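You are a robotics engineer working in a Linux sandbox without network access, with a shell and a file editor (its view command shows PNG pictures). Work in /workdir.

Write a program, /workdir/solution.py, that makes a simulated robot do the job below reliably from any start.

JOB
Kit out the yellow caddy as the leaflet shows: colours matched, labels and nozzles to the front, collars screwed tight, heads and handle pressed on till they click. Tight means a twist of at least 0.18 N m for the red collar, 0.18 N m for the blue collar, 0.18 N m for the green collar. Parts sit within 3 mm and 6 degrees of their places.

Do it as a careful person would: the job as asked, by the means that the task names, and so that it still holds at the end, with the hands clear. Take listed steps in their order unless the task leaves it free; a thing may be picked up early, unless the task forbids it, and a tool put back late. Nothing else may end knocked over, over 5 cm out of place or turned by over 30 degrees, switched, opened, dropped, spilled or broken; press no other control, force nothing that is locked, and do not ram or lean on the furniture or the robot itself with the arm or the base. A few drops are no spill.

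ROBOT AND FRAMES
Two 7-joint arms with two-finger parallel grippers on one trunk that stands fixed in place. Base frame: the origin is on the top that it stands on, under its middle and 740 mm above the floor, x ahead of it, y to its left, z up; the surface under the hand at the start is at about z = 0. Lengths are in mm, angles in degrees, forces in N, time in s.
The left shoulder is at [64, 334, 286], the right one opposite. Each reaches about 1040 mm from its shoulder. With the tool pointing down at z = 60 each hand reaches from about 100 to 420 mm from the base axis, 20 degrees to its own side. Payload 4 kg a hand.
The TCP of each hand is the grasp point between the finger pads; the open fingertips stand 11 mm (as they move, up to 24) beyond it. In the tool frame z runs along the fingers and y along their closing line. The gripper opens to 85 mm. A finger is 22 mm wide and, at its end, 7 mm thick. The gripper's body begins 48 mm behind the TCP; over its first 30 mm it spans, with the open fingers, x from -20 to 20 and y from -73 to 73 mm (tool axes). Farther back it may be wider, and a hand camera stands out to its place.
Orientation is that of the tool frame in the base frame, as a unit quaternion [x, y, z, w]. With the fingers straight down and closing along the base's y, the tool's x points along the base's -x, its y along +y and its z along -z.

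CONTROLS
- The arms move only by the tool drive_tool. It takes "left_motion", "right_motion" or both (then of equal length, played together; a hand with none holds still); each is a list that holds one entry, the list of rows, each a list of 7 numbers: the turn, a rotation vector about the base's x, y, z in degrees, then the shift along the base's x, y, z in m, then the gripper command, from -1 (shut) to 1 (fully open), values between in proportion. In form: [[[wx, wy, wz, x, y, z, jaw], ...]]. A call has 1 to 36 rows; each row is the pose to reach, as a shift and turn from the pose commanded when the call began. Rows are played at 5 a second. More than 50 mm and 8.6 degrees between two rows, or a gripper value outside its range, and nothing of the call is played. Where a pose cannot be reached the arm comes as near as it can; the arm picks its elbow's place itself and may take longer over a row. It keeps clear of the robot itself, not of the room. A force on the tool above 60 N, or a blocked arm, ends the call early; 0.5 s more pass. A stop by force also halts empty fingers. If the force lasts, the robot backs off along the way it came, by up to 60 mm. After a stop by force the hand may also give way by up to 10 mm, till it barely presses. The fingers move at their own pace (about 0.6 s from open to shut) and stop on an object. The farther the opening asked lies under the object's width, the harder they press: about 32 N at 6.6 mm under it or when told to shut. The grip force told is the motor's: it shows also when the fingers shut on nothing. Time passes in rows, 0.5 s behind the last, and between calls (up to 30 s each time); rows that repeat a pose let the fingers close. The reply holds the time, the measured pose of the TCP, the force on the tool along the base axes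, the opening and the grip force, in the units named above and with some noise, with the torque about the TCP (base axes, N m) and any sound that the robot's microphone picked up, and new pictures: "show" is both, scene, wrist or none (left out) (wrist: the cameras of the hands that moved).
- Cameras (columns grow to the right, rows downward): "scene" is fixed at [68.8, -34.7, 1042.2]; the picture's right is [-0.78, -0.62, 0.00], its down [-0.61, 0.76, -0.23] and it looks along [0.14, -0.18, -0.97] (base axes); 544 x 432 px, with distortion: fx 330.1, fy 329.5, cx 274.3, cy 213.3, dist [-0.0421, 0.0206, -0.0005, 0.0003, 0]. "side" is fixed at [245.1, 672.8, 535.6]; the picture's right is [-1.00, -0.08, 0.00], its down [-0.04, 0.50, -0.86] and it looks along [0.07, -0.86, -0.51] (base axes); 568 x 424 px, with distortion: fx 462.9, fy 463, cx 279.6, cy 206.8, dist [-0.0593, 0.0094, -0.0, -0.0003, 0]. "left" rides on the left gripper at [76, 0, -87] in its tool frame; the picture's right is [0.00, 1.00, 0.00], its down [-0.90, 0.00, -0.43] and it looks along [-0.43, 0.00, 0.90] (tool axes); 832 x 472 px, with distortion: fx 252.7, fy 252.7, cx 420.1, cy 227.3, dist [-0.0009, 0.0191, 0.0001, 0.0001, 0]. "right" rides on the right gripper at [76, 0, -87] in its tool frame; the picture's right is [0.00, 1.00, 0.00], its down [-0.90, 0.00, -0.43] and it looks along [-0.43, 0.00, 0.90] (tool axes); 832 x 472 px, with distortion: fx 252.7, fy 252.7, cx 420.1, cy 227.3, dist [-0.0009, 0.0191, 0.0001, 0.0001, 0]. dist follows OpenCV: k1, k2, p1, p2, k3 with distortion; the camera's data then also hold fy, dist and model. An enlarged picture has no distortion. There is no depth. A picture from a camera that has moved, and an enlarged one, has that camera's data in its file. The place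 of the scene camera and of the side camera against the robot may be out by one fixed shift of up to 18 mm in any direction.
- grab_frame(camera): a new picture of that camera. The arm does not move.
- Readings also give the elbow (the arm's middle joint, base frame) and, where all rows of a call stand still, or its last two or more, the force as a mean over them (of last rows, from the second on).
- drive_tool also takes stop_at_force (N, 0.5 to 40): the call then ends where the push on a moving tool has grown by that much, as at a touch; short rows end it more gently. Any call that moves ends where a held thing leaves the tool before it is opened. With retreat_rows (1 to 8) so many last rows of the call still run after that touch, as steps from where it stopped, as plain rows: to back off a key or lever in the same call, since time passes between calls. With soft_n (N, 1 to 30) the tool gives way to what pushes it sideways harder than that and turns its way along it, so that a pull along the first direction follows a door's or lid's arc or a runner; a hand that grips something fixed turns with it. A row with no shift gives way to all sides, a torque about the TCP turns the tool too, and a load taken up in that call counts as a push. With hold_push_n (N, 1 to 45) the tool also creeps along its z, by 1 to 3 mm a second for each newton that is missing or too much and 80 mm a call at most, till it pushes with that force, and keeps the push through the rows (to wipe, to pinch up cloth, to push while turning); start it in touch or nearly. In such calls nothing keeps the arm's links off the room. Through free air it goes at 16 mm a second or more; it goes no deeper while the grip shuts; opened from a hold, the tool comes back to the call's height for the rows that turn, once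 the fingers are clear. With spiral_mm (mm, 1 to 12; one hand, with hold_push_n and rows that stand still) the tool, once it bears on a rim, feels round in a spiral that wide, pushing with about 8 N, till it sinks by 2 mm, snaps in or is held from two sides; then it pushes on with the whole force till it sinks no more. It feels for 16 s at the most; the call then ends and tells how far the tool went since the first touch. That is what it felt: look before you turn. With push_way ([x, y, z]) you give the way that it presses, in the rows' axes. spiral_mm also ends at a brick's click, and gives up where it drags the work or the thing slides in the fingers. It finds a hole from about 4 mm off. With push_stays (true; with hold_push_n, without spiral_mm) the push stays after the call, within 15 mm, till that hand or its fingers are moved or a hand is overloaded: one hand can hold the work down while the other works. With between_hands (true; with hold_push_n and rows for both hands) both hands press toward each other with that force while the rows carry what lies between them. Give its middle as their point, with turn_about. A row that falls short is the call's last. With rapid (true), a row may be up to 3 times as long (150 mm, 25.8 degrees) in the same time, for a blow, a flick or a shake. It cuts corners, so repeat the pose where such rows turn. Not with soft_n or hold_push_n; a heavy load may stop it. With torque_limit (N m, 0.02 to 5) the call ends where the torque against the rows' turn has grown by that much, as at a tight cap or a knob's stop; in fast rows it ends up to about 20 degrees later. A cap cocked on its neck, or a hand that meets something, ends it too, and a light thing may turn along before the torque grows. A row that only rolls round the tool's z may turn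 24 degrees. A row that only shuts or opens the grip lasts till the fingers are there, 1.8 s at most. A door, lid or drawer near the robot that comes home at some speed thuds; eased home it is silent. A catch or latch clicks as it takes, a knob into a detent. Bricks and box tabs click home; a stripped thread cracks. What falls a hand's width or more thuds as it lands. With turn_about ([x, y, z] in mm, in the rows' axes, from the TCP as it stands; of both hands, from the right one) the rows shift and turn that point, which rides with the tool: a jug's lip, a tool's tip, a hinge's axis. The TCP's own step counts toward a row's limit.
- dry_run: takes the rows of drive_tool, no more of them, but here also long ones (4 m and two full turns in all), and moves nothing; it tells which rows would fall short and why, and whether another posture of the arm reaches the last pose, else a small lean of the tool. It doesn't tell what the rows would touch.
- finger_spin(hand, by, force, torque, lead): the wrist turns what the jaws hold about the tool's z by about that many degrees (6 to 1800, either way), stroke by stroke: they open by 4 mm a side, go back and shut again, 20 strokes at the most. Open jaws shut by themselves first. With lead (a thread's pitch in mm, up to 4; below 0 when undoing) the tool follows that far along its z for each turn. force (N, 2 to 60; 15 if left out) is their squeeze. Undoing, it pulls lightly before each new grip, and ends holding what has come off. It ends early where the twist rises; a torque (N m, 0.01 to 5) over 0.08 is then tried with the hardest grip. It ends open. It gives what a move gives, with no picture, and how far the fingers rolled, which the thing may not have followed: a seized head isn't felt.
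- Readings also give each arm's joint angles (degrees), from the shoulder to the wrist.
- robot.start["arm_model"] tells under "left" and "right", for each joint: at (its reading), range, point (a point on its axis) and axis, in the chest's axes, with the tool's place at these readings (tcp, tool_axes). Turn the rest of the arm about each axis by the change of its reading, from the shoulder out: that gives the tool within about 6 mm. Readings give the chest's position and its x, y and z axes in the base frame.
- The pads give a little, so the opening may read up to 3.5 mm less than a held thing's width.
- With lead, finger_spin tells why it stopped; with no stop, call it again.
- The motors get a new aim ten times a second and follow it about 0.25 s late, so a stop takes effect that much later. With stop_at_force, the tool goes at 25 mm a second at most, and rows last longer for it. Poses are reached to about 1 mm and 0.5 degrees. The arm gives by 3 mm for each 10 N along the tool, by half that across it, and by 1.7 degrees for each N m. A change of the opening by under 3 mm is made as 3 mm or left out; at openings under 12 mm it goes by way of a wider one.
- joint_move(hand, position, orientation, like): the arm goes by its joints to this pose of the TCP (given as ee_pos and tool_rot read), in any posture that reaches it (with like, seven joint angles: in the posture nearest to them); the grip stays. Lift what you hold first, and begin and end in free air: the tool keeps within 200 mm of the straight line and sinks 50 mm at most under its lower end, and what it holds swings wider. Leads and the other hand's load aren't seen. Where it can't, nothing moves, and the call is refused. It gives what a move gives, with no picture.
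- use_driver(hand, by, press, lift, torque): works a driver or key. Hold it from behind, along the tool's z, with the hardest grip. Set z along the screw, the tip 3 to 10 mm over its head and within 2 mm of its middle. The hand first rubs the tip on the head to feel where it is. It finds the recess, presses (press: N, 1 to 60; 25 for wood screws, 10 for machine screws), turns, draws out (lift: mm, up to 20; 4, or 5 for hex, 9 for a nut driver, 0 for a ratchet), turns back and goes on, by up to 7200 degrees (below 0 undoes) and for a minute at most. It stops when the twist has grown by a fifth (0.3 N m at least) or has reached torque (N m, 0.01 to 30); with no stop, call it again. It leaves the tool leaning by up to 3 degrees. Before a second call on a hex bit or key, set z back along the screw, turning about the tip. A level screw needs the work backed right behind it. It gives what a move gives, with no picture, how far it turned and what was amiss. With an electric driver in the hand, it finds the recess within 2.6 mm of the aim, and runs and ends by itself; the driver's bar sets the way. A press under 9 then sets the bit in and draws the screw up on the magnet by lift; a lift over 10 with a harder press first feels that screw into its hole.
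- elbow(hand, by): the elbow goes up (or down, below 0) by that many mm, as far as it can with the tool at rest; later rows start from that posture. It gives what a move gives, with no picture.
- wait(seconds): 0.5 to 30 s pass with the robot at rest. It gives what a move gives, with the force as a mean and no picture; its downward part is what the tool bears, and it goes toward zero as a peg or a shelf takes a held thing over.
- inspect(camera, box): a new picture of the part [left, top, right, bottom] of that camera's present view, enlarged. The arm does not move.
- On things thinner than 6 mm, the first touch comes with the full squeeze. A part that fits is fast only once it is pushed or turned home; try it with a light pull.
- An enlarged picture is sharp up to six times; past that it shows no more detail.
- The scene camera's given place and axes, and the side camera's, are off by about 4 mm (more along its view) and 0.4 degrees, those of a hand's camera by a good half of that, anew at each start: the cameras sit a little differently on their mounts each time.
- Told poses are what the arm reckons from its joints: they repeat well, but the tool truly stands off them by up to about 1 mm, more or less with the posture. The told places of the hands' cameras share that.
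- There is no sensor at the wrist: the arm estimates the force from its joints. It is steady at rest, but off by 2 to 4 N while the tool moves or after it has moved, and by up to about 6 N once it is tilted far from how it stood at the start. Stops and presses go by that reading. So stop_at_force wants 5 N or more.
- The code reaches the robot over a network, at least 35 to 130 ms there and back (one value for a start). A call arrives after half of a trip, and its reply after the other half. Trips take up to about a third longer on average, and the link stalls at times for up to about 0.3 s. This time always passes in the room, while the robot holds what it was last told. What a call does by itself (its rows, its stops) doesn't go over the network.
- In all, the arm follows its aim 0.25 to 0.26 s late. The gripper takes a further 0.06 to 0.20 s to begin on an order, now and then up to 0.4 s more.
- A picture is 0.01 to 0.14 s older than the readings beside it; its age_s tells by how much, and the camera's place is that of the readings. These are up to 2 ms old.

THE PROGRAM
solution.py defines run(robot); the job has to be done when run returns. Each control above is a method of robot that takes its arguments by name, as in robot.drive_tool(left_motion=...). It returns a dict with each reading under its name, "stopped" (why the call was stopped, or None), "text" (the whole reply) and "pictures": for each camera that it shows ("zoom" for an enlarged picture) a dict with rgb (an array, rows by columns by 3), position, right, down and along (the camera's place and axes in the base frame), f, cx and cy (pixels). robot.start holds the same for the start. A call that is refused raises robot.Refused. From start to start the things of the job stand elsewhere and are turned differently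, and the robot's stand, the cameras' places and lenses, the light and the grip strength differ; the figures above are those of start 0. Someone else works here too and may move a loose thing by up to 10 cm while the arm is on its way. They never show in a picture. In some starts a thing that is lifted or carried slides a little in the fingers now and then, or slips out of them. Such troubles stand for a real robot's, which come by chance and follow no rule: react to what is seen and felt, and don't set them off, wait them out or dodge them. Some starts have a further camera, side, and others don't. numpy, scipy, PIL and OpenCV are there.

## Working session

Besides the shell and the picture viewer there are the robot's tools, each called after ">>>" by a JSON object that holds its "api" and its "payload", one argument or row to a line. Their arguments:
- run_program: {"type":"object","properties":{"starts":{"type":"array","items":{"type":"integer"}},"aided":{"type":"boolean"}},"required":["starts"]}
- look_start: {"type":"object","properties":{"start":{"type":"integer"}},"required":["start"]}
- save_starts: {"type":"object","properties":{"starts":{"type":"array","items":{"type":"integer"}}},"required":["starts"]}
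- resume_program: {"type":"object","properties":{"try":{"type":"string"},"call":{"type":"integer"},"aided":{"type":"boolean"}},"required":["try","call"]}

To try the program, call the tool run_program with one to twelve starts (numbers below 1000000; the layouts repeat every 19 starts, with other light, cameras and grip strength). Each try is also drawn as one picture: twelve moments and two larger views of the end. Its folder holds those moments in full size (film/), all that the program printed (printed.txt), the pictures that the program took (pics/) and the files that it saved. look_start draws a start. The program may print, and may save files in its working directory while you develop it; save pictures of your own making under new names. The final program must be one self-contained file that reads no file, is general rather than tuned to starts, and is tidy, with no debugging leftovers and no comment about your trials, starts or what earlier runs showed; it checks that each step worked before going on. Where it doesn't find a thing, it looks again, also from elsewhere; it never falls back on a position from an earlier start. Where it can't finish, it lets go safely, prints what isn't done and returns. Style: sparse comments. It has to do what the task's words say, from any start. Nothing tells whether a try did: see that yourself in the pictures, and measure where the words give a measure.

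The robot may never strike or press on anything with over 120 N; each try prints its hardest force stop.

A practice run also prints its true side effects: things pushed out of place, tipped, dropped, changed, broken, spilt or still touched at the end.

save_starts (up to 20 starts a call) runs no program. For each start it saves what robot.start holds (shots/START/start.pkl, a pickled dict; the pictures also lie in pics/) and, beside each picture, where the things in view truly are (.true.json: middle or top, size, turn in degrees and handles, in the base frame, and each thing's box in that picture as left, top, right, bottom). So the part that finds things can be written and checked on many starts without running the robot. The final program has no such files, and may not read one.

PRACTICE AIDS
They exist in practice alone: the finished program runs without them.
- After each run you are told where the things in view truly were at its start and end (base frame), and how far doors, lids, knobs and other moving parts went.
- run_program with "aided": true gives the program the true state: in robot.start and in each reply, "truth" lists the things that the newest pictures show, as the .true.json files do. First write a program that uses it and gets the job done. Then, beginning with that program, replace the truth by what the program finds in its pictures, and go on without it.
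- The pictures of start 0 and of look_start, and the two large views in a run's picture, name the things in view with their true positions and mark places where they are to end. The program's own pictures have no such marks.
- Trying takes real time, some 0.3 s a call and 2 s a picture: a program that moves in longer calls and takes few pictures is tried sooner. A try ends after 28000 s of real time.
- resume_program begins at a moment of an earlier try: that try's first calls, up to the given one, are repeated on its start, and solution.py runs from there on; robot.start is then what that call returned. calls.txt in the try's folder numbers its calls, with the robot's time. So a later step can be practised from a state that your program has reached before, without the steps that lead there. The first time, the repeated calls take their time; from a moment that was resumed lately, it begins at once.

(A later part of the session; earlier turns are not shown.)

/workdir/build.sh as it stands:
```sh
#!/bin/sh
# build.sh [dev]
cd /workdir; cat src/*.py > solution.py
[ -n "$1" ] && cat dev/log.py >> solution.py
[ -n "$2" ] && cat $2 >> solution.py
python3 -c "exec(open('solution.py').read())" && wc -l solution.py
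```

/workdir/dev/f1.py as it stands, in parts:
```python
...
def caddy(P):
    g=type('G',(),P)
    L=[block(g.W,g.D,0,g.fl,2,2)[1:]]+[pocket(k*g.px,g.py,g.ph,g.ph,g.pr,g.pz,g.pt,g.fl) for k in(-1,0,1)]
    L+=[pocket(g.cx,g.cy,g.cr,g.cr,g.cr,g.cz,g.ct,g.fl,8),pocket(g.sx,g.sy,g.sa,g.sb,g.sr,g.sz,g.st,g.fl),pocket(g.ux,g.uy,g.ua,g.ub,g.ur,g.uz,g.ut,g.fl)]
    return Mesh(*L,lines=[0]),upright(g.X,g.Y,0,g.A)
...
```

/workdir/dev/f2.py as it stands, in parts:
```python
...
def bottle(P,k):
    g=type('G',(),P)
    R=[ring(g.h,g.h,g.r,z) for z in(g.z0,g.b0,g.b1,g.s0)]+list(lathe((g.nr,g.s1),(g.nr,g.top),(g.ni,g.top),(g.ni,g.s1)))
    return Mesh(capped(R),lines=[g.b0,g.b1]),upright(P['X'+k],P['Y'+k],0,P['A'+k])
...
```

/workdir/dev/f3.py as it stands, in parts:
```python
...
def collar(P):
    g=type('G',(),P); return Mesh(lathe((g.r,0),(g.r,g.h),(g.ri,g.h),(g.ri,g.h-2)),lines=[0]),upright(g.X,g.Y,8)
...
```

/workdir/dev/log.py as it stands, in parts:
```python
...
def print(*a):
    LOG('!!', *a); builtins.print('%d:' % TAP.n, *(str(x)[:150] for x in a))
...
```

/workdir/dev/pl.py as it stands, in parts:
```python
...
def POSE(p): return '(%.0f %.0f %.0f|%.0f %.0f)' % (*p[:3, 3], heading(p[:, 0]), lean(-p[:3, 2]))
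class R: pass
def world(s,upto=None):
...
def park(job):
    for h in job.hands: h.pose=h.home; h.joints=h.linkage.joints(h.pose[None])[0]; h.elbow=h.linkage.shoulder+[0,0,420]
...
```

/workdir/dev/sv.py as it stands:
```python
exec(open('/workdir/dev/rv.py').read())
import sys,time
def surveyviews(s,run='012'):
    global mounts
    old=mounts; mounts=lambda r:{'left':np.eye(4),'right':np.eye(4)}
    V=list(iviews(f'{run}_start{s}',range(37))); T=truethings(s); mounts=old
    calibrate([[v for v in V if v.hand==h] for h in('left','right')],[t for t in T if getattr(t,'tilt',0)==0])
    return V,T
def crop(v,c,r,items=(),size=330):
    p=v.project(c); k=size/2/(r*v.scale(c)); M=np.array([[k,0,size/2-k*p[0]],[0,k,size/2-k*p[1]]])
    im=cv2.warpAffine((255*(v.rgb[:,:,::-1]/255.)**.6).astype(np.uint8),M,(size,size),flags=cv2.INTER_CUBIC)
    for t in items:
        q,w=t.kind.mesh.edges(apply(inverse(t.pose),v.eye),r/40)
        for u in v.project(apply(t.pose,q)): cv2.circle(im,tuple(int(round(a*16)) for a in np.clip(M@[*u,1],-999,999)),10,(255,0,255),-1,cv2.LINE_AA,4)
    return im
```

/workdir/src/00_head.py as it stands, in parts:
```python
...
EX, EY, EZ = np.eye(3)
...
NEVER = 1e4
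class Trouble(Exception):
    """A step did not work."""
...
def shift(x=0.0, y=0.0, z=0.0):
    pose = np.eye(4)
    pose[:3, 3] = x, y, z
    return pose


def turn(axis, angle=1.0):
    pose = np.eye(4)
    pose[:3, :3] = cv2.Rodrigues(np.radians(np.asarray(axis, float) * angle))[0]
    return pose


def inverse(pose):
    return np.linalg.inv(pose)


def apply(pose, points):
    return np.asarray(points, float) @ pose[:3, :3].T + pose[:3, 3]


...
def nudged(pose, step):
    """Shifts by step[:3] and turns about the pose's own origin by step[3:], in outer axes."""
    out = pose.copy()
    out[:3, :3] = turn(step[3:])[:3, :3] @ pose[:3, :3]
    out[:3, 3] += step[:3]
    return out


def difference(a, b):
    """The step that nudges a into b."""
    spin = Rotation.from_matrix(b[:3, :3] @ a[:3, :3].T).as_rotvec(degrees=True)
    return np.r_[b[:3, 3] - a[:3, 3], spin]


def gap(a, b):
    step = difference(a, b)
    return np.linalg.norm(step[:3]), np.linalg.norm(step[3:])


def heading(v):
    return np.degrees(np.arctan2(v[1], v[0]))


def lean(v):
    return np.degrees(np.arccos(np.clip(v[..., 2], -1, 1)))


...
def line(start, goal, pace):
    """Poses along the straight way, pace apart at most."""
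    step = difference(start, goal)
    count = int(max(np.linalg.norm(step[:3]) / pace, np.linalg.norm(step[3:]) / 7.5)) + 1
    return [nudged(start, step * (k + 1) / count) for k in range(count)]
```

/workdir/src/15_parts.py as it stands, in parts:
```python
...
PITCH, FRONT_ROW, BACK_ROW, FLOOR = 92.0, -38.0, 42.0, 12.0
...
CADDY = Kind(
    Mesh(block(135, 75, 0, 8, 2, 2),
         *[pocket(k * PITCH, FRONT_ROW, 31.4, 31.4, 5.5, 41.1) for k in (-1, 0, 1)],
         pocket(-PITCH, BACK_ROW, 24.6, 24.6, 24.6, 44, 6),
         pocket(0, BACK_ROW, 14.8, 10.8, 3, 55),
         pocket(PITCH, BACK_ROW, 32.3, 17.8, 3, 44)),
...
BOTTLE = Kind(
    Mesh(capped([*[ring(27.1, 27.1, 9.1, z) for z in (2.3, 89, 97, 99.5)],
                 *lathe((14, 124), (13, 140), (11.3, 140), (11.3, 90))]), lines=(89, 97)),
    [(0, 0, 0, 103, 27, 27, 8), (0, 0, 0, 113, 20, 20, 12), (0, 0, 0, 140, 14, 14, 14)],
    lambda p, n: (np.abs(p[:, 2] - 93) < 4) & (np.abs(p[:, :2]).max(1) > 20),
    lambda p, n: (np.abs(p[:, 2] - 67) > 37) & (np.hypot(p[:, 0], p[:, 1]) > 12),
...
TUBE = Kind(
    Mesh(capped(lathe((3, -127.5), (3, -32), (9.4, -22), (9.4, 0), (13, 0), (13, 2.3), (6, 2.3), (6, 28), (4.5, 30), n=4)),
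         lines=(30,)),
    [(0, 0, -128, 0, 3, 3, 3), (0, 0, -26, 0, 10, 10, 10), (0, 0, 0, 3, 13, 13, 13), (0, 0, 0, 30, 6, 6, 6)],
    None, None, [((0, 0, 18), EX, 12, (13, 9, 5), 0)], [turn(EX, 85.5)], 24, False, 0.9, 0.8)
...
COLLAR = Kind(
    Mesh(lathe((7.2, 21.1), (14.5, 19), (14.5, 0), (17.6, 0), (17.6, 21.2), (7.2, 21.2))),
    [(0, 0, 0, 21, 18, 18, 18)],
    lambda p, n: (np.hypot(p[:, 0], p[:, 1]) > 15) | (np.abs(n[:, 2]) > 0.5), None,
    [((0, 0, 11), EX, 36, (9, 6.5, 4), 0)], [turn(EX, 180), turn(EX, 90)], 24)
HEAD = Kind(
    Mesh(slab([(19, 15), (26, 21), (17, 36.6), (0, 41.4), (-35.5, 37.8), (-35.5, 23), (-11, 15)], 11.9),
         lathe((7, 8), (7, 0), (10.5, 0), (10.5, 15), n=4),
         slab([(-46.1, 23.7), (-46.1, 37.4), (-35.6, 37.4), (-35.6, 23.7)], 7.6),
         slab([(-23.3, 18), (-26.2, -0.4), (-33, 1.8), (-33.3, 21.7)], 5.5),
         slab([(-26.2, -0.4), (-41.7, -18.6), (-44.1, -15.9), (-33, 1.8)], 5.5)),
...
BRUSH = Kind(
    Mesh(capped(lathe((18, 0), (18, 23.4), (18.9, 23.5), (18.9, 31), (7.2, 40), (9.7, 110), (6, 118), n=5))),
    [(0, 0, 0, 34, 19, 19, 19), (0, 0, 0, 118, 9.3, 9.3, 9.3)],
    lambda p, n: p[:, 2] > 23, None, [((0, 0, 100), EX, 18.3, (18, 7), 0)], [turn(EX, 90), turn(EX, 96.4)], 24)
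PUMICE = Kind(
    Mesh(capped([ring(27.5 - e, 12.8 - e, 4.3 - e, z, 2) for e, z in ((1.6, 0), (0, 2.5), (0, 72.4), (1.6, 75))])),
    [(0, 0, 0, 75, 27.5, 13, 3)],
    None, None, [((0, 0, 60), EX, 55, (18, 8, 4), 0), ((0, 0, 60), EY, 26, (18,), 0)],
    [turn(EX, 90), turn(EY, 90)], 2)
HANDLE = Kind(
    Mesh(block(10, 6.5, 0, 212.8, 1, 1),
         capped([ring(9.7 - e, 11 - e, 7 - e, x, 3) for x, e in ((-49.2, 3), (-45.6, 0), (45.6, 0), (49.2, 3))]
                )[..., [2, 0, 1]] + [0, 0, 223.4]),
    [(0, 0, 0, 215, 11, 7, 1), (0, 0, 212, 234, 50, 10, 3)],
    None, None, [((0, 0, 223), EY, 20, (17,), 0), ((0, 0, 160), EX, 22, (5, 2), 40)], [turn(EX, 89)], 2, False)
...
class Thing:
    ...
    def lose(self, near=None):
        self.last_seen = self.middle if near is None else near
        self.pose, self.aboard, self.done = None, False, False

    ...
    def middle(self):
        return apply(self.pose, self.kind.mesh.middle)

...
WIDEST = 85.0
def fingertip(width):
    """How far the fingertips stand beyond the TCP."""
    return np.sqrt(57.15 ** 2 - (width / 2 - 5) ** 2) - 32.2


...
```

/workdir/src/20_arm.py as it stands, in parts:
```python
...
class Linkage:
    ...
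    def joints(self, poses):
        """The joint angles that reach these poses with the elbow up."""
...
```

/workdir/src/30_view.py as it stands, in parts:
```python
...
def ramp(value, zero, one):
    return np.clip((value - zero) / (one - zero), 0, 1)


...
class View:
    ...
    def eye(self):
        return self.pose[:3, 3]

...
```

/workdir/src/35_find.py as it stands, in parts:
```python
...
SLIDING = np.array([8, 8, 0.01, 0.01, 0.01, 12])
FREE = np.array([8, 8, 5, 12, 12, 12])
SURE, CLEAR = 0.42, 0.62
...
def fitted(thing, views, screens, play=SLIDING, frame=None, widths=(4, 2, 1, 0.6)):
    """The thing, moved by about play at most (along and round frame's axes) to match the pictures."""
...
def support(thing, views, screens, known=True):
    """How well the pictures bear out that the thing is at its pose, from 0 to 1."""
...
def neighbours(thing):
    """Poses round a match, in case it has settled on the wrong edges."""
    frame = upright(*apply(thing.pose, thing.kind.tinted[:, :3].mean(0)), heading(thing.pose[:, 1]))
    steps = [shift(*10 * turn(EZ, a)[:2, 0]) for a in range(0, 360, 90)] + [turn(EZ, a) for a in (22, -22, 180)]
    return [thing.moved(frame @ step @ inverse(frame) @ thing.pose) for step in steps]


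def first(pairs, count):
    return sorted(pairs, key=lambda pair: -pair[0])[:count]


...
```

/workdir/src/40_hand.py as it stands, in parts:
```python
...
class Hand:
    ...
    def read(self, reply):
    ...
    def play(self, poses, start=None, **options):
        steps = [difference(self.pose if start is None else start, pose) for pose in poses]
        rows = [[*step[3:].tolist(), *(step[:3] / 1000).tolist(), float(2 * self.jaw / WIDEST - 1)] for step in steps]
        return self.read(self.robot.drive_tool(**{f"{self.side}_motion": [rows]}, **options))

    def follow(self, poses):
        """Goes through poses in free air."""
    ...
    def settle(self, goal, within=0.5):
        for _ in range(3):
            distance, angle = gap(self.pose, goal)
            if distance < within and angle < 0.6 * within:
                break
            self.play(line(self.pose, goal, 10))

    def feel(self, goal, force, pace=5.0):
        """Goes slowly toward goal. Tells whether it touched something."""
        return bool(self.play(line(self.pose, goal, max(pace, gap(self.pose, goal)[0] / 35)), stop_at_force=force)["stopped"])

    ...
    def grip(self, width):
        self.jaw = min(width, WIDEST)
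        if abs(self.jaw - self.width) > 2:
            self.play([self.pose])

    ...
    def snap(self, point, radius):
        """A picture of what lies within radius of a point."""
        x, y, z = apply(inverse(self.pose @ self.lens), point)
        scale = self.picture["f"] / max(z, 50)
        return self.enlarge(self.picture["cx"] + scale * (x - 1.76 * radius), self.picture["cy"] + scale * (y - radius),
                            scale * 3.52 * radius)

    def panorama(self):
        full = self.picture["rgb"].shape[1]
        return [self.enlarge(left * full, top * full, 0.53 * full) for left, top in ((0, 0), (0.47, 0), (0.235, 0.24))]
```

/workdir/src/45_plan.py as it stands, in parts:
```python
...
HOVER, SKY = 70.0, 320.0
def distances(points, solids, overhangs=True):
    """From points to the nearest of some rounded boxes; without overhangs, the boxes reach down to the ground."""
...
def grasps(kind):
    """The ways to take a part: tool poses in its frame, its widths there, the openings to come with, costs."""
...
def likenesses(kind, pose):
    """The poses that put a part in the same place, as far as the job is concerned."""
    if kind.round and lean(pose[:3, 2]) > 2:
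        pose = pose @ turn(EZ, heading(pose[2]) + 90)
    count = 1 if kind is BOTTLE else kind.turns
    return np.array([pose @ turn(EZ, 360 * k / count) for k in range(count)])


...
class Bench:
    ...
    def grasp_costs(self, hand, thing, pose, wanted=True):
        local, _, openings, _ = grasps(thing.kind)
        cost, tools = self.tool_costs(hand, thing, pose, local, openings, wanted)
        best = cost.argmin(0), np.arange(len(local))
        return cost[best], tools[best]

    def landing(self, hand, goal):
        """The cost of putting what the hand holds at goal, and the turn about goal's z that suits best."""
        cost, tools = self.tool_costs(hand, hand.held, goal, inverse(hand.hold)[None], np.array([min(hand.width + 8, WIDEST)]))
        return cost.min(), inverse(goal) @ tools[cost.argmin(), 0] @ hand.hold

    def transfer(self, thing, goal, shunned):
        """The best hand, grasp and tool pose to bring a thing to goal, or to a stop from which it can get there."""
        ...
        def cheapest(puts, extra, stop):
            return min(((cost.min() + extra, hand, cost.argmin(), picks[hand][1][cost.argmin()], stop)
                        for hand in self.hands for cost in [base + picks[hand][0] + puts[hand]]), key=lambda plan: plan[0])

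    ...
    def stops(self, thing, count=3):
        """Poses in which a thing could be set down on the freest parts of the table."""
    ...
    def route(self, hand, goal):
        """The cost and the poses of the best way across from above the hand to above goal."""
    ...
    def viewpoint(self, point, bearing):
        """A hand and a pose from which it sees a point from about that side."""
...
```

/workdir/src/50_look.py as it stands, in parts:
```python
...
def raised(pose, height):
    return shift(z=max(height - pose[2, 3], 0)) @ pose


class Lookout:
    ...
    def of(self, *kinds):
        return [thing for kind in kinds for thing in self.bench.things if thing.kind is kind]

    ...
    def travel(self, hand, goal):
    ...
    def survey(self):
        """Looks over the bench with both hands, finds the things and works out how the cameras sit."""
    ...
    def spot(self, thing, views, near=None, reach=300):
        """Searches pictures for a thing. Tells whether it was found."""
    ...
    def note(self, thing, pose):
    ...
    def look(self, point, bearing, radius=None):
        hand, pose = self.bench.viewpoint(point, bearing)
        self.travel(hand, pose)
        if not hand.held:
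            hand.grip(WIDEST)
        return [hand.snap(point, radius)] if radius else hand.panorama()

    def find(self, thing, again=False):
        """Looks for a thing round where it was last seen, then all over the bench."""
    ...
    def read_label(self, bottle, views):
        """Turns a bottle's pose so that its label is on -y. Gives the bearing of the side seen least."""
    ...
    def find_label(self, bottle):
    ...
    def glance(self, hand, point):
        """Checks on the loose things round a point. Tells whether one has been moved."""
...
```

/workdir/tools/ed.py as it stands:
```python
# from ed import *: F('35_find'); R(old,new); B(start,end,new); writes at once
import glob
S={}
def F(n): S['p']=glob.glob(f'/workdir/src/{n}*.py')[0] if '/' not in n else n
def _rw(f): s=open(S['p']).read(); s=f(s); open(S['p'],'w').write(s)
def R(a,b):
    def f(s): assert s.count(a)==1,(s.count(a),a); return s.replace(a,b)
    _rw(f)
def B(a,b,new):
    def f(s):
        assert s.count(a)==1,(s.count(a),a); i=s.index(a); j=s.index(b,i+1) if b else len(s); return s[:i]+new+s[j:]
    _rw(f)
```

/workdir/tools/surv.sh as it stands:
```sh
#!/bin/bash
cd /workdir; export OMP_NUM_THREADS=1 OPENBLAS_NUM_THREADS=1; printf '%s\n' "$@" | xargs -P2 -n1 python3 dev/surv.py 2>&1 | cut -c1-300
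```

```bash
cd /workdir && cut -c11-250 runs/013_start3/log.txt | sed 's/  */ /g'
```

```text
 swing left (400 334 350|140 0)
 (400 334 350|155 0) [0.6 0.5] [ 4.9 3.9 6.5 94.5 -0.6 81.8 -153.6] [ 94.6 -0.3 81.5 -153.9] ["left joints allow a turn about the tool's z of: [330.0, -20.0]"]
 (400 334 350|170 0) [0.7 0.3] [ 5.6 3.9 7.2 94.5 -0.7 81.8 -168.2] [ 94.4 -0.1 81.8 -169.4] ["left joints allow a turn about the tool's z of: [340.0, 0.0]"]
 (400 334 350|-175 0) [0.7 0.3] [ 63.8 6.6 73.3 96. -6.5 82.2 -174.6] [ 94.2 -0.2 81.9 176. ] ["left joints allow a turn about the tool's z of: [350.0, -60.0]"]
 (400 333 350|-160 0) [0.6 0.4] [ 71.1 17.4 94.1 95.8 -17.2 85.9 -175.4] [ 94.5 -0.2 81.5 160.9] ["left joints allow a turn about the tool's z of: [360.0, -40.0]"]
 (400 334 350|-145 0) [0.8 0.3] [ 67.3 29.8 106.2 95.9 -28.3 92.8 -175.6] [ 94.1 -0.1 82. 145.7] ["left joints allow a turn about the tool's z of: [360.0, -30.0]"]
 (400 334 351|170 0) [0.9 0.4] [ 69.9 23.3 100.3 96. -22.8 88.8 -137.9] [ 94.4 0.1 81.8 -169.6] ["left joints allow a turn about the tool's z of: [340.0, -70.0]"]
 (400 334 350|125 0) [0.5 0.3] [ 70.9 12.2 87.8 96. -12.5 83.8 -106.8] [ 94.3 -0.1 81.9 -124.1] ["left joints allow a turn about the tool's z of: [290.0, -120.0]"]
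 swing left (300 0 280|85 0)
 (300 -0 280|100 0) [0.4 0.4] [ 56.2 15.2 2.8 93.8 -0.4 70.9 -153.6] [ 93.5 0.1 71.3 -154.5] ["left joints allow a turn about the tool's z of: [360.0, -20.0]"]
 (300 -0 280|115 0) [0.4 0.5] [ 57.8 14.9 5.2 94.2 -1.4 70.6 -167.5] [ 93.7 0.4 71. -169.7] ["left joints allow a turn about the tool's z of: [360.0, -10.0]"]
 (300 -0 280|130 0) [0.4 0.5] [ 76.3 16.1 29.6 94.5 -8.2 71.8 -175.5] [ 94. -0. 70.7 175.8] ["left joints allow a turn about the tool's z of: [360.0, 0.0]"]
 (300 0 280|145 0) [0.6 0.3] [ 99.8 23.7 66.4 95.3 -22.5 75.8 -174.8] [ 93.7 -0.1 71.1 160.6] ["left joints allow a turn about the tool's z of: [360.0, -40.0]"]
 (300 0 280|160 0) [0.4 0.2] [ 106.9 35.6 88.2 95.7 -35.9 84.1 -175.2] [ 93.8 -0.1 70.9 145.9] ["left joints allow a turn about the tool's z of: [360.0, -20.0]"]
 (300 0 280|115 0) [0.5 0.3] [ 104.6 29.6 78.6 95.3 -29.6 79.8 -137. ] [ 93.9 0.1 70.8 -169.2] ["left joints allow a turn about the tool's z of: [340.0, -70.0]"]
 (300 -0 280|70 0) [0.8 0.2] [100. 23.7 66.5 95.4 -22.3 75.6 -99.9] [ 93.8 -0.1 71. -124. ] ["left joints allow a turn about the tool's z of: [300.0, -110.0]"]
 swing left (330 334 260|0 0)
 (280 334 200|0 0) [0.7 0.3] [ 0. -3.5 1.2 132.2 0.2 51.4 1.3] [132.2 0. 51.3 1. ] ["left joints allow a turn about the tool's z of: [170.0, -180.0]"]
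 (240 334 200|0 0) [0.6 0.3] [ -0.3 -9.6 1.2 137. 0.3 52.5 1.5] [137. 0. 52.5 1.3] ["left joints allow a turn about the tool's z of: [250.0, -190.0]"]
 (210 334 200|0 0) [0.6 0.5] [ -0.5 -14.6 1.7 140.2 0. 54.3 1.8] [140.3 0. 54.2 1.5] ["left joints allow a turn about the tool's z of: [160.0, -160.0]"]
 (190 334 200|0 0) [0.3 0.6] [ -0.5 -18.3 0.8 142.4 0.6 55.6 1.4] [142.2 0. 55.8 1.8] ["left joints allow a turn about the tool's z of: [80.0, -80.0]"]
 (170 334 200|0 0) [0.3 0.4] [ -0.7 -21.5 1.2 143.8 0.5 58. 1.5] [143.9 0. 57.9 2.1] ["left joints allow a turn about the tool's z of: [50.0, -50.0]"]
 end cpu 0.540435992
```

```bash
cd /workdir
PYTHONPATH=tools python3 - <<'EOF'
from ed import *
F('00')
R("import functools\n","import copy\nimport functools\n")
F('20')
B("        spare = np.minimum(",None,'''        spare = np.minimum(joints - self.low - [40, 5, 0, 12, 0, 3, -6], self.high - joints - [40, 5, 0, 1.5, 0, 2, -6])
        cost = 20 * (ramp(spare, np.array([30, 10, 1, 8, 1, 6, 30]), 0) ** 2).sum(-1) + (joints[..., 4] / 25) ** 2
        return cost + NEVER * (spare.min(-1) < 0)
''')
F('40')
R("        for _ in range(3):\n            distance, angle","        for _ in range(2):\n            distance, angle")
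R('''    def swing(self, goal):''','''    def push(self, force):
        """Presses down, then eases off. Tells whether something clicked."""
        replies = [self.play([self.pose] * rows, hold_push_n=newtons, push_way=[0, 0, -1]) for newtons, rows in ((force, 8), (4, 5))]
        return any(sound in reply["text"] for reply in replies for sound in ("snap", "click"))

    def swing(self, goal):''')
F('45')
R("def transfer(self, thing, goal, shunned):","def transfer(self, thing, goal, shunned, direct):")
R("plans = [cheapest(ends, 0, None)]","plans = [cheapest(ends, 0 if direct else NEVER, None)]")
R("plans.append(cheapest(costs, 50 + min((base + costs[hand] + ends[hand]).min() for hand in self.hands), stop))",
  "onward = min((base + costs[hand] + ends[hand]).min() for hand in self.hands)\n                plans.append(cheapest(costs, 50 + onward, stop))")
R("room = np.minimum(room, distances(apply(inverse(other.pose), spots), other.kind.solids))","room = np.minimum(room, distances(apply(inverse(other.pose), spots), other.kind.solids) - 30 * (other.kind is CADDY))")
R('''            rolls = np.r_[hand.joints[6], hand.linkage.joints(poses)[:, 6]]
            if np.abs(np.diff(rolls)).max() < 200:''','''            rolls = np.unwrap(np.r_[hand.joints[6], hand.linkage.joints(poses)[:, 6]], period=360)
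            if np.abs(rolls).max() <= max(186, abs(rolls[1])):''')
R("        if costs[which, best] >= NEVER:","        if costs[which, best] > 400:")
F('15')
R("        self.aboard = self.done = False\n        self.last_seen = None","        self.aboard = self.done = False\n        self.fast = kind not in (COLLAR, HEAD, HANDLE)\n        self.last_seen = None")
F('50')
R('''            guesses = [pose for pose in guesses if all(gap(pose, other.pose)[0] > 15 for other in others)]
''','''            guesses = [pose for pose in guesses if all(gap(pose, other.pose)[0] > 15 for other in others)]
        if near is not None and thing.seat is not None:
            guesses += [shift(z=z) @ self.goal(thing) for z in (0, 8, 16)]
''')
R('''        thing.pose = pose

    def confirm''','''        thing.pose = pose
        if thing.seat is not None and self.caddy.pose is not None:
            x, y, z = apply(inverse(self.goal(thing)), pose[:3, 3])
            thing.aboard = np.hypot(x, y) < 7 and -6 < z < 22 and lean(pose[:3, 2]) < 15

    def confirm''')
B("    def confirm(","    def look(",'''    def confirm(self, thing, views, play=SLIDING):
        """Tells whether a thing is about where it was, and notes just where."""
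        others = self.bench.others(thing)

        def tried(guess):
            match = fitted(guess, views, others, play, widths=(3, 1.5, 0.8, 0.5))
            return support(match, views, others), match

        score, match = tried(thing)
        if score < CLEAR and not thing.aboard:
            score, match = first([(score + 0.04, match), *map(tried, neighbours(thing)[:-1])], 1)[0]
        if score >= SURE:
            self.note(thing, match.pose)
        return score >= SURE

''')
B("    def look(","    def find(",'''    def look(self, point, bearing, radius=None):
        """Pictures of a point from about that side; none where no hand gets there."""
        try:
            hand, pose = self.bench.viewpoint(point, bearing)
        except Trouble:
            return []
        self.travel(hand, pose)
        if not hand.held:
            hand.grip(WIDEST)
        return [hand.snap(point, radius)] if radius else hand.panorama()

''')
R('''                try:
                    views += self.look(place, bearing)
                except Trouble:
                    continue
''','''                views += self.look(place * [1, 1, 0], bearing)
''')
R('''            hand.swing(raised(goal, SKY))
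''','''            try:
                hand.swing(raised(goal, SKY))
            except self.robot.Refused:
                hand.swing(hand.home)
                hand.swing(raised(goal, SKY))
''')
R("        if bottle.kind is not BOTTLE:\n","        if bottle.kind is not BOTTLE or toppled(bottle):\n")
R('''class Lookout:''','''def toppled(thing):
    return thing.pose is None or lean(thing.pose[:3, 2]) > 15


class Lookout:''')
R('''            views += self.look(bottle.middle, bearing + 30 * (len(views) < 2), 110)
            if not self.confirm(bottle, views[-1:]):''','''            views += self.look(bottle.middle, bearing + 30 * (len(views) < 2), 110)
            if views and not self.confirm(bottle, views[-1:]):''')
R("self.spot(thing, views, thing.middle) and","self.spot(thing, views, thing.middle, 140) and")
R("others) < 0.75 * SURE:","others) < 0.85 * SURE:")
R('''    def glance(self, hand, point):
        """Checks on the loose things round a point. Tells whether one has been moved."""
        views, moved = [hand.snap(point, 200)], False''','''    def glance(self, hand, view):
        """Checks on the loose things in a picture. Tells whether one has been moved."""
        views, moved = [view], False''')
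EOF
cat > src/55_job.py <<'EOF'


# ---------------------------------------------------------------- the job

STEPS = (BOTTLE,), (TUBE,), (COLLAR,), (HEAD,), (BRUSH, PUMICE), (HANDLE,)
# Heights above its seat at which a part meets what takes it, and at which it rests before it is made fast.
ENTRY = {BOTTLE: (31, 0), TUBE: (128, 0), COLLAR: (46, 8), HEAD: (25, 16), BRUSH: (33, 0), PUMICE: (33, 0), HANDLE: (45, 10)}
TWIST = 0.3
IN_HAND = np.array([4, 0.5, 4, 0.3, 6, 0.3])
IN_SEAT = np.array([0.4, 0.4, 4, 0.3, 0.3, 6])


class Job(Lookout):

    def __init__(self, robot):
        super().__init__(robot)
        self.origin = None

    def take(self, thing, direct):
        """Grasps a thing. Gives the hand, and where to set the thing down if it doesn't go straight to its seat."""
        shunned = []
        for _ in range(6):
            self.find(thing)
            self.find_label(thing)
            ready = direct and (thing.kind is not BOTTLE or thing in self.labelled)
            hand, number, tool, stop = self.bench.transfer(thing, self.goal(thing), shunned, ready)
            _, width, opening, _ = (column[number] for column in grasps(thing.kind))
            planned, hover, views = thing.pose, tool @ shift(z=-HOVER), []
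            if gap(hand.pose, hover)[0] > 80:
                self.travel(hand, raised(hover, 280))
                hand.grip(WIDEST)
                views.append(hand.snap(thing.middle, 200))
                if self.glance(hand, views[0]):
                    continue
            self.travel(hand, hover)
            hand.grip(WIDEST)
            close = [hand.snap(apply(tool, 25 * EZ), 50 + min(thing.kind.mesh.radius, 80) / 2)]
            if lean(thing.pose[:3, 2]) > 5:
                self.confirm(thing, views + close, FREE / 3)
            if not self.confirm(thing, close):
                thing.lose()
                continue
            if max(gap(planned, thing.pose)) > 5:
                continue
            tool = thing.pose @ inverse(planned) @ tool
            hand.grip(opening)
            hand.settle(tool @ shift(z=-HOVER), 1.5)
            if not hand.feel(tool, 12) and gap(hand.pose, tool)[0] < 4:
                hand.settle(tool, 1)
                hand.grip(0)
                if abs(hand.width - width) < 2.5 + width / 20:
                    hand.held, hand.hold, self.origin = thing, self.centred(hand, thing, tool), thing.pose
                    return hand, stop
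                hand.grip(opening)
            shunned.append((hand, tool))
            self.back_off(hand)
        raise Trouble(f"the {thing.name} could not be taken")

    @staticmethod
    def centred(hand, thing, tool):
        """Where a thing lies in the tool's frame once the jaws have squared it up."""
        hold = inverse(tool) @ thing.pose
        return nudged(np.eye(4), difference(np.eye(4), inverse(hand.pose) @ tool) * [1, 0, 1, 0, 1, 0]) @ hold

    @staticmethod
    def back_off(hand):
        hand.follow(line(hand.pose, hand.pose @ shift(z=-HOVER), 12))

    def let_go(self, hand):
        hand.held = None
        hand.grip(hand.width + 12)
        self.back_off(hand)

    @staticmethod
    def lift(hand):
        hand.held.aboard = False
        hand.follow(line(hand.pose, shift(z=ENTRY[hand.held.kind][0] + 20) @ hand.pose, 12))

    def check_hold(self, hand, view):
        """Sees how the thing lies in the fingers now."""
        thing = hand.held

        def tried(slide, tilt):
            guess = thing.moved(shift(z=-slide) @ view.tool @ shift(z=10) @ turn(EY, tilt) @ shift(z=-10) @ hand.hold)
            match = fitted(guess, [view], [], IN_HAND, view.tool @ shift(z=10), (2.5, 1.5, 0.8, 0.4))
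            return support(match, [view], []) * (0.92 if slide or tilt else 1), match

        score, match = first([tried(*slip) for slip in itertools.product((0, 6, 14), (0, -10, 10, -22, 22))], 1)[0]
        if score > SURE:
            hand.hold = inverse(view.tool) @ match.pose
            thing.pose = match.pose

    def line_up(self, hand, place, height):
        """Brings the held thing over its seat, or over another place. Gives the tool's pose there."""
        thing = hand.held
        for _ in range(4):
            goal = self.goal(thing) if place is None else place
            cost, spin = self.bench.landing(hand, goal)
            if cost >= NEVER + 300:
                raise Trouble(f"the {thing.name} lies badly in the fingers")
            self.travel(hand, shift(z=height) @ goal @ spin @ inverse(hand.hold))
            views = [hand.snap(apply(hand.pose, 35 * EZ), 55)]
            self.check_hold(hand, views[0])
            if place is None:
                views.append(hand.snap(goal[:3, 3] * [1, 1, 0], 130))
                if not self.confirm(self.caddy, views):
                    self.find(self.caddy, again=True)
                    continue
                goal = self.goal(thing)
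                if thing.base is not self.caddy and self.confirm(thing.base, views, SLIDING / 10):
                    goal[:2, 3] = thing.base.pose[:2, 3]
            tool = goal @ spin @ inverse(hand.hold)
            if max(gap(hand.pose, shift(z=height) @ tool)) < 5:
                return tool
        raise Trouble(f"the {thing.name} could not be lined up")

    def lower(self, hand, place=None):
        """Lowers the held thing till it rests on its seat, or at another place."""
        thing = hand.held
        mouth, loose = ENTRY[thing.kind] if place is None else (ENTRY[thing.kind][0] * (place[2, 2] > 0.9), 0)
        for attempt in range(3):
            tool = self.line_up(hand, place, mouth + 28)
            hand.settle(shift(z=mouth + 7) @ tool)
            hand.feel(shift(z=loose - 4) @ tool, 7)
            if hand.pose[2, 3] > tool[2, 3] + loose + 4 and attempt:
                hand.play([hand.pose] * 2, hold_push_n=8, spiral_mm=4, push_way=[0, 0, -1])
                hand.feel(shift(z=tool[2, 3] + loose - 4 - hand.pose[2, 3]) @ hand.pose, 7)
            if hand.pose[2, 3] < tool[2, 3] + loose + (4 if loose else 10):
                thing.aboard = place is None
                return
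            hand.follow(line(hand.pose, raised(hand.pose, tool[2, 3] + mouth + 28), 10))
        raise Trouble(f"the {thing.name} does not go in")

    def screw(self, hand):
        collar, hand.held = hand.held, None
        if collar.fast:
            # It went tight above its seat: back it off so that the thread takes anew.
            hand.read(self.robot.finger_spin(hand=hand.side, by=-400, force=30, torque=1.5 * TWIST, lead=-4))
        for _ in range(2):
            reply = hand.read(self.robot.finger_spin(hand=hand.side, by=1200, force=20, torque=TWIST, lead=4))
            if reply["stopped"]:
                break
        hand.jaw, collar.pose, collar.fast = hand.width, self.goal(collar), "torque asked" in (reply["stopped"] or "")
        self.back_off(hand)

    def press(self, hand):
        """Presses a part home as it is held, and where that is not enough, with the shut fingertips."""
        thing = hand.held
        thing.fast = hand.push(25) or thing.fast
        self.let_go(hand)
        if not thing.fast and lean(-hand.pose[:3, 2]) < 25:
            hand.grip(0)
            top = apply(self.goal(thing), thing.kind.mesh.high * EZ)
            tool = shift(*top - apply(hand.pose, fingertip(0) * EZ)) @ hand.pose
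            hand.settle(shift(z=30) @ tool, 1)
            hand.feel(shift(z=-4) @ tool, 7)
            thing.fast = hand.push(45) or hand.pose[2, 3] < tool[2, 3] + 2

    def sits_right(self, thing):
        return any(distance < 3 and (angle < 5 or thing.kind.round and lean(thing.pose[:3, 2]) < 5)
                   for goal in likenesses(thing.kind, self.goal(thing)) for distance, angle in [gap(thing.pose, goal)])

    def inspect(self, thing, views):
        """Measures how a part sits in the caddy. Tells whether it is seen there."""
        others, goal = self.bench.others(thing), self.goal(thing)
        guesses = [thing.moved(shift(z=z) @ goal) for z in sorted({0, 5, ENTRY[thing.kind][1]})]
        matches = [fitted(guess, views, others, IN_SEAT, goal, (2.5, 1.5, 0.8, 0.5)) for guess in guesses]
        score, match = first([(support(match, views, others) - 0.01 * k, match) for k, match in enumerate(matches)], 1)[0]
        if score >= SURE:
            thing.pose = match.pose
        return score >= SURE

    def install(self, thing):
        """Brings a part to its seat, makes it fast and checks it, or gets it one grasp nearer to that."""
        self.find(thing)
        self.find_label(thing)
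        if not (thing.fast and self.sits_right(thing)):
            hand, stop = self.take(thing, True)
            if thing.aboard and ENTRY[thing.kind][1] and stop is None:
                goal = shift(z=thing.pose[2, 3] - self.goal(thing)[2, 3]) @ self.goal(thing)
                hand.settle(min(likenesses(thing.kind, goal), key=lambda pose: gap(pose, thing.pose)[1]) @ inverse(hand.hold), 1.5)
            else:
                self.lift(hand)
                self.lower(hand, stop)
            if not thing.aboard or (thing.kind is COLLAR and lean(-hand.pose[:3, 2]) > 3):
                return self.let_go(hand)
            {COLLAR: self.screw, HEAD: self.press, HANDLE: self.press}.get(thing.kind, self.let_go)(hand)
            self.travel(hand, raised(hand.pose, thing.middle[2] + thing.kind.mesh.high[2] - thing.kind.mesh.middle[2] + 40))
            hand.grip(WIDEST)
            views = [hand.snap(apply(hand.pose, (HOVER + 30) * EZ), radius) for radius in (60, 130)]
            self.confirm(self.caddy, views)
            if not self.inspect(thing, views):
                return thing.lose()
        thing.done = thing.fast and self.sits_right(thing)

    def make_room(self, thing):
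        """Sets a thing aside where the finished sprayers would leave no room to take it."""
        self.find(thing)
        later = copy.copy(self.bench)
        later.things = [self.caddy, self.rack, *(part.moved(self.goal(part)) for part in self.of(BOTTLE, HEAD))]
        if min(later.grasp_costs(hand, thing, thing.pose)[0].min() for hand in self.hands) > 100:
            hand, stop = self.take(thing, False)
            self.lift(hand)
            self.lower(hand, stop)
            self.let_go(hand)

    def review(self, things):
        """Looks at the caddy from its front and checks some of its parts once more."""
        front = heading(-self.caddy.pose[:, 1])
        views = [view for aside in (25, -25) for view in self.look(self.caddy.middle + 70 * EZ, front + aside, 170)]
        if self.confirm(self.caddy, views):
            for thing in things:
                if self.inspect(thing, views):
                    self.read_label(thing, views)
                    thing.done = self.sits_right(thing)

    def recover(self):
        """Puts down what a hand still holds and gets the hands clear."""
        for hand in self.hands:
            if hand.held and not hand.held.aboard:
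                places = [self.origin, *self.bench.stops(hand.held)]
                place = min(places, key=lambda place: self.bench.landing(hand, place)[0])
                if not self.attempt(self.lower, hand, place) and hand.held:
                    drop = apply(hand.held.pose, hand.held.kind.hull)[:, 2].min()
                    self.attempt(hand.feel, shift(z=-drop - 3) @ hand.pose, 7)
            if hand.held:
                self.attempt(self.let_go, hand)
            if hand.pose[2, 3] < SKY - 10:
                self.attempt(hand.follow, line(hand.pose, raised(hand.pose, SKY), 15))

    def attempt(self, action, *arguments):
        try:
            action(*arguments)
        except (Trouble, self.robot.Refused) as trouble:
            print(f"Setback: {trouble}")
            return False
        return True

    def step(self, things):
        """Installs the parts of one step of the leaflet, the handiest first. Tells whether all are done."""
        tries = dict.fromkeys(things, 0)

        def rank(thing):
            return tries[thing], np.inf if toppled(thing) else np.linalg.norm(thing.middle - self.caddy.middle)

        while pending := [thing for thing in things if not thing.done and tries[thing] < 7]:
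            thing = min(pending, key=rank)
            tries[thing] += 1
            if not self.attempt(self.install, thing):
                self.recover()
        return all(thing.done for thing in things)

    def work(self):
        self.survey()
        for kinds in STEPS:
            if TUBE in kinds:
                for thing in self.of(BRUSH, PUMICE):
                    if not self.attempt(self.make_room, thing):
                        self.recover()
            things = self.of(*kinds)
            if self.step(things) and kinds[0] in (BOTTLE, HEAD, HANDLE):
                self.attempt(self.review, things)
                self.step(things)
            if not all(thing.done for thing in things):
                return


def run(robot):
    job = Job(robot)
    try:
        job.attempt(job.work)
    finally:
        job.recover()
        for hand in job.hands:
            job.attempt(job.cross, hand, hand.home)
    left = [thing.name for thing in job.parts if not thing.done]
    print("Not done: " + ", ".join(left) if left else "The caddy is kitted out.")
EOF
PYTHONPATH=tools python3 - <<'EOF'
from ed import *
F('55')
R("            self.travel(hand, raised(hand.pose, thing.middle[2] + thing.kind.mesh.high[2] - thing.kind.mesh.middle[2] + 40))\n","")
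R("hand.pose[2, 3] < tool[2, 3] + 2\n","hand.pose[2, 3] < tool[2, 3] + 2\n            self.back_off(hand)\n")
EOF
cat > dev/plantest.py <<'EOF'
exec(open('/workdir/dev/pl.py').read())
def sim(job,t,direct,out):
    park(job)
    for k in range(3):
        try: h,n,tool,stop=job.bench.transfer(t,job.goal(t),[],direct)
        except Trouble as e: out.append('!!'+str(e)); break
        c0=job.bench.grasp_costs(h,t,t.pose)[0][n]
        h.held,h.hold,h.width=t,inverse(tool)@t.pose,grasps(t.kind)[1][n]; h.pose=shift(z=ENTRY[t.kind][0]+20)@tool; h.joints=h.linkage.joints(h.pose[None])[0]
        g=job.goal(t) if stop is None else stop
        c,spin=job.bench.landing(h,g); rc,P=job.bench.route(h,shift(z=ENTRY[t.kind][0]+28)@g@spin@inverse(h.hold)); h.held=None; t.pose=g
        if max(c0,c,rc)>60 or lean(-tool[:3,2])>24 or grasps(t.kind)[3][n]>40 or stop is not None: out.append(f'{t.name}:{h.side[0]} t{lean(-tool[:3,2]):.0f} w{h.width:.0f} {c0:.0f}/{rc:.0f}/{c:.0f}'+(' STOP'+POSE(stop) if stop is not None else ''))
        park(job)
        if stop is None or not direct: break
for s in map(int,sys.argv[1:]):
    job,_=world(s); out=[]; t0=time.time()
    for kinds in STEPS:
        if TUBE in kinds:
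            job.take=lambda t,d:(sim(job,t,d,out),None); job.lift=job.lower=job.let_go=lambda *a:0
            for t in job.of(BRUSH,PUMICE): job.make_room(t)
        for t in sorted(job.of(*kinds),key=lambda t:np.inf if toppled(t) else np.linalg.norm(t.middle-job.caddy.middle)):
            sim(job,t,True,out); t.pose=job.goal(t)
    print(s,'%.0fs'%(time.time()-t0),'; '.join(out),flush=True)
EOF
./build.sh dev; export OMP_NUM_THREADS=1 OPENBLAS_NUM_THREADS=1; seq 0 18 | xargs -P2 -n1 python3 dev/plantest.py 2>&1 | cut -c1-420
```

```text
1661 solution.py
0 28s green collar:r t38 w36 305/281/43; red collar:r t23 w36 55/8/24; blue head:r t30 w73 53/9/38; !!there is no room to take the green head
1 33s pumice block:l t30 w55 76/53/27
2 28s green collar:l t0 w36 10/99/10
3 25s blue collar:r t38 w36 211/129/46; green head:r t11 w24 62/inf/23
4 32s pumice block:r t23 w26 16/23022/54 STOP(180 460 0|90 180)
5 33s !!there is no room to take the pumice block; handle:r t0 w20 2/10037/2
6 27s 
7 27s pumice block:l t22 w55 257/452/19
8 31s 
9 32s 
10 31s red head:l t11 w24 20/10211/5
11 34s 
12 33s red bottle:l t30 w54 93/114/25
13 31s 
14 29s blue collar:l t15 w36 79/46/18; red head:l t11 w24 30/109/5
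15 33s blue head:r t19 w73 40/14/17 STOP(346 245 12|120 90); blue head:l t60 w73 113/18/31; pumice block:l t0 w26 4/8/1 STOP(360 240 0|90 180)
16 28s red head:r t7 w73 36/17/7 STOP(129 170 12|0 90); red head:r t52 w73 85/12/45
17 34s 
18 28s 
```

```bash
cd /workdir && ls && wc -l src/*.py
```

```text
build.sh
dev
pics
runs
shots
solution.py
src
start0
tools
   98 src/00_head.py
   92 src/10_mesh.py
  211 src/15_parts.py
   41 src/20_arm.py
  131 src/30_view.py
  212 src/35_find.py
   88 src/40_hand.py
  219 src/45_plan.py
  214 src/50_look.py
  277 src/55_job.py
 1583 total
```

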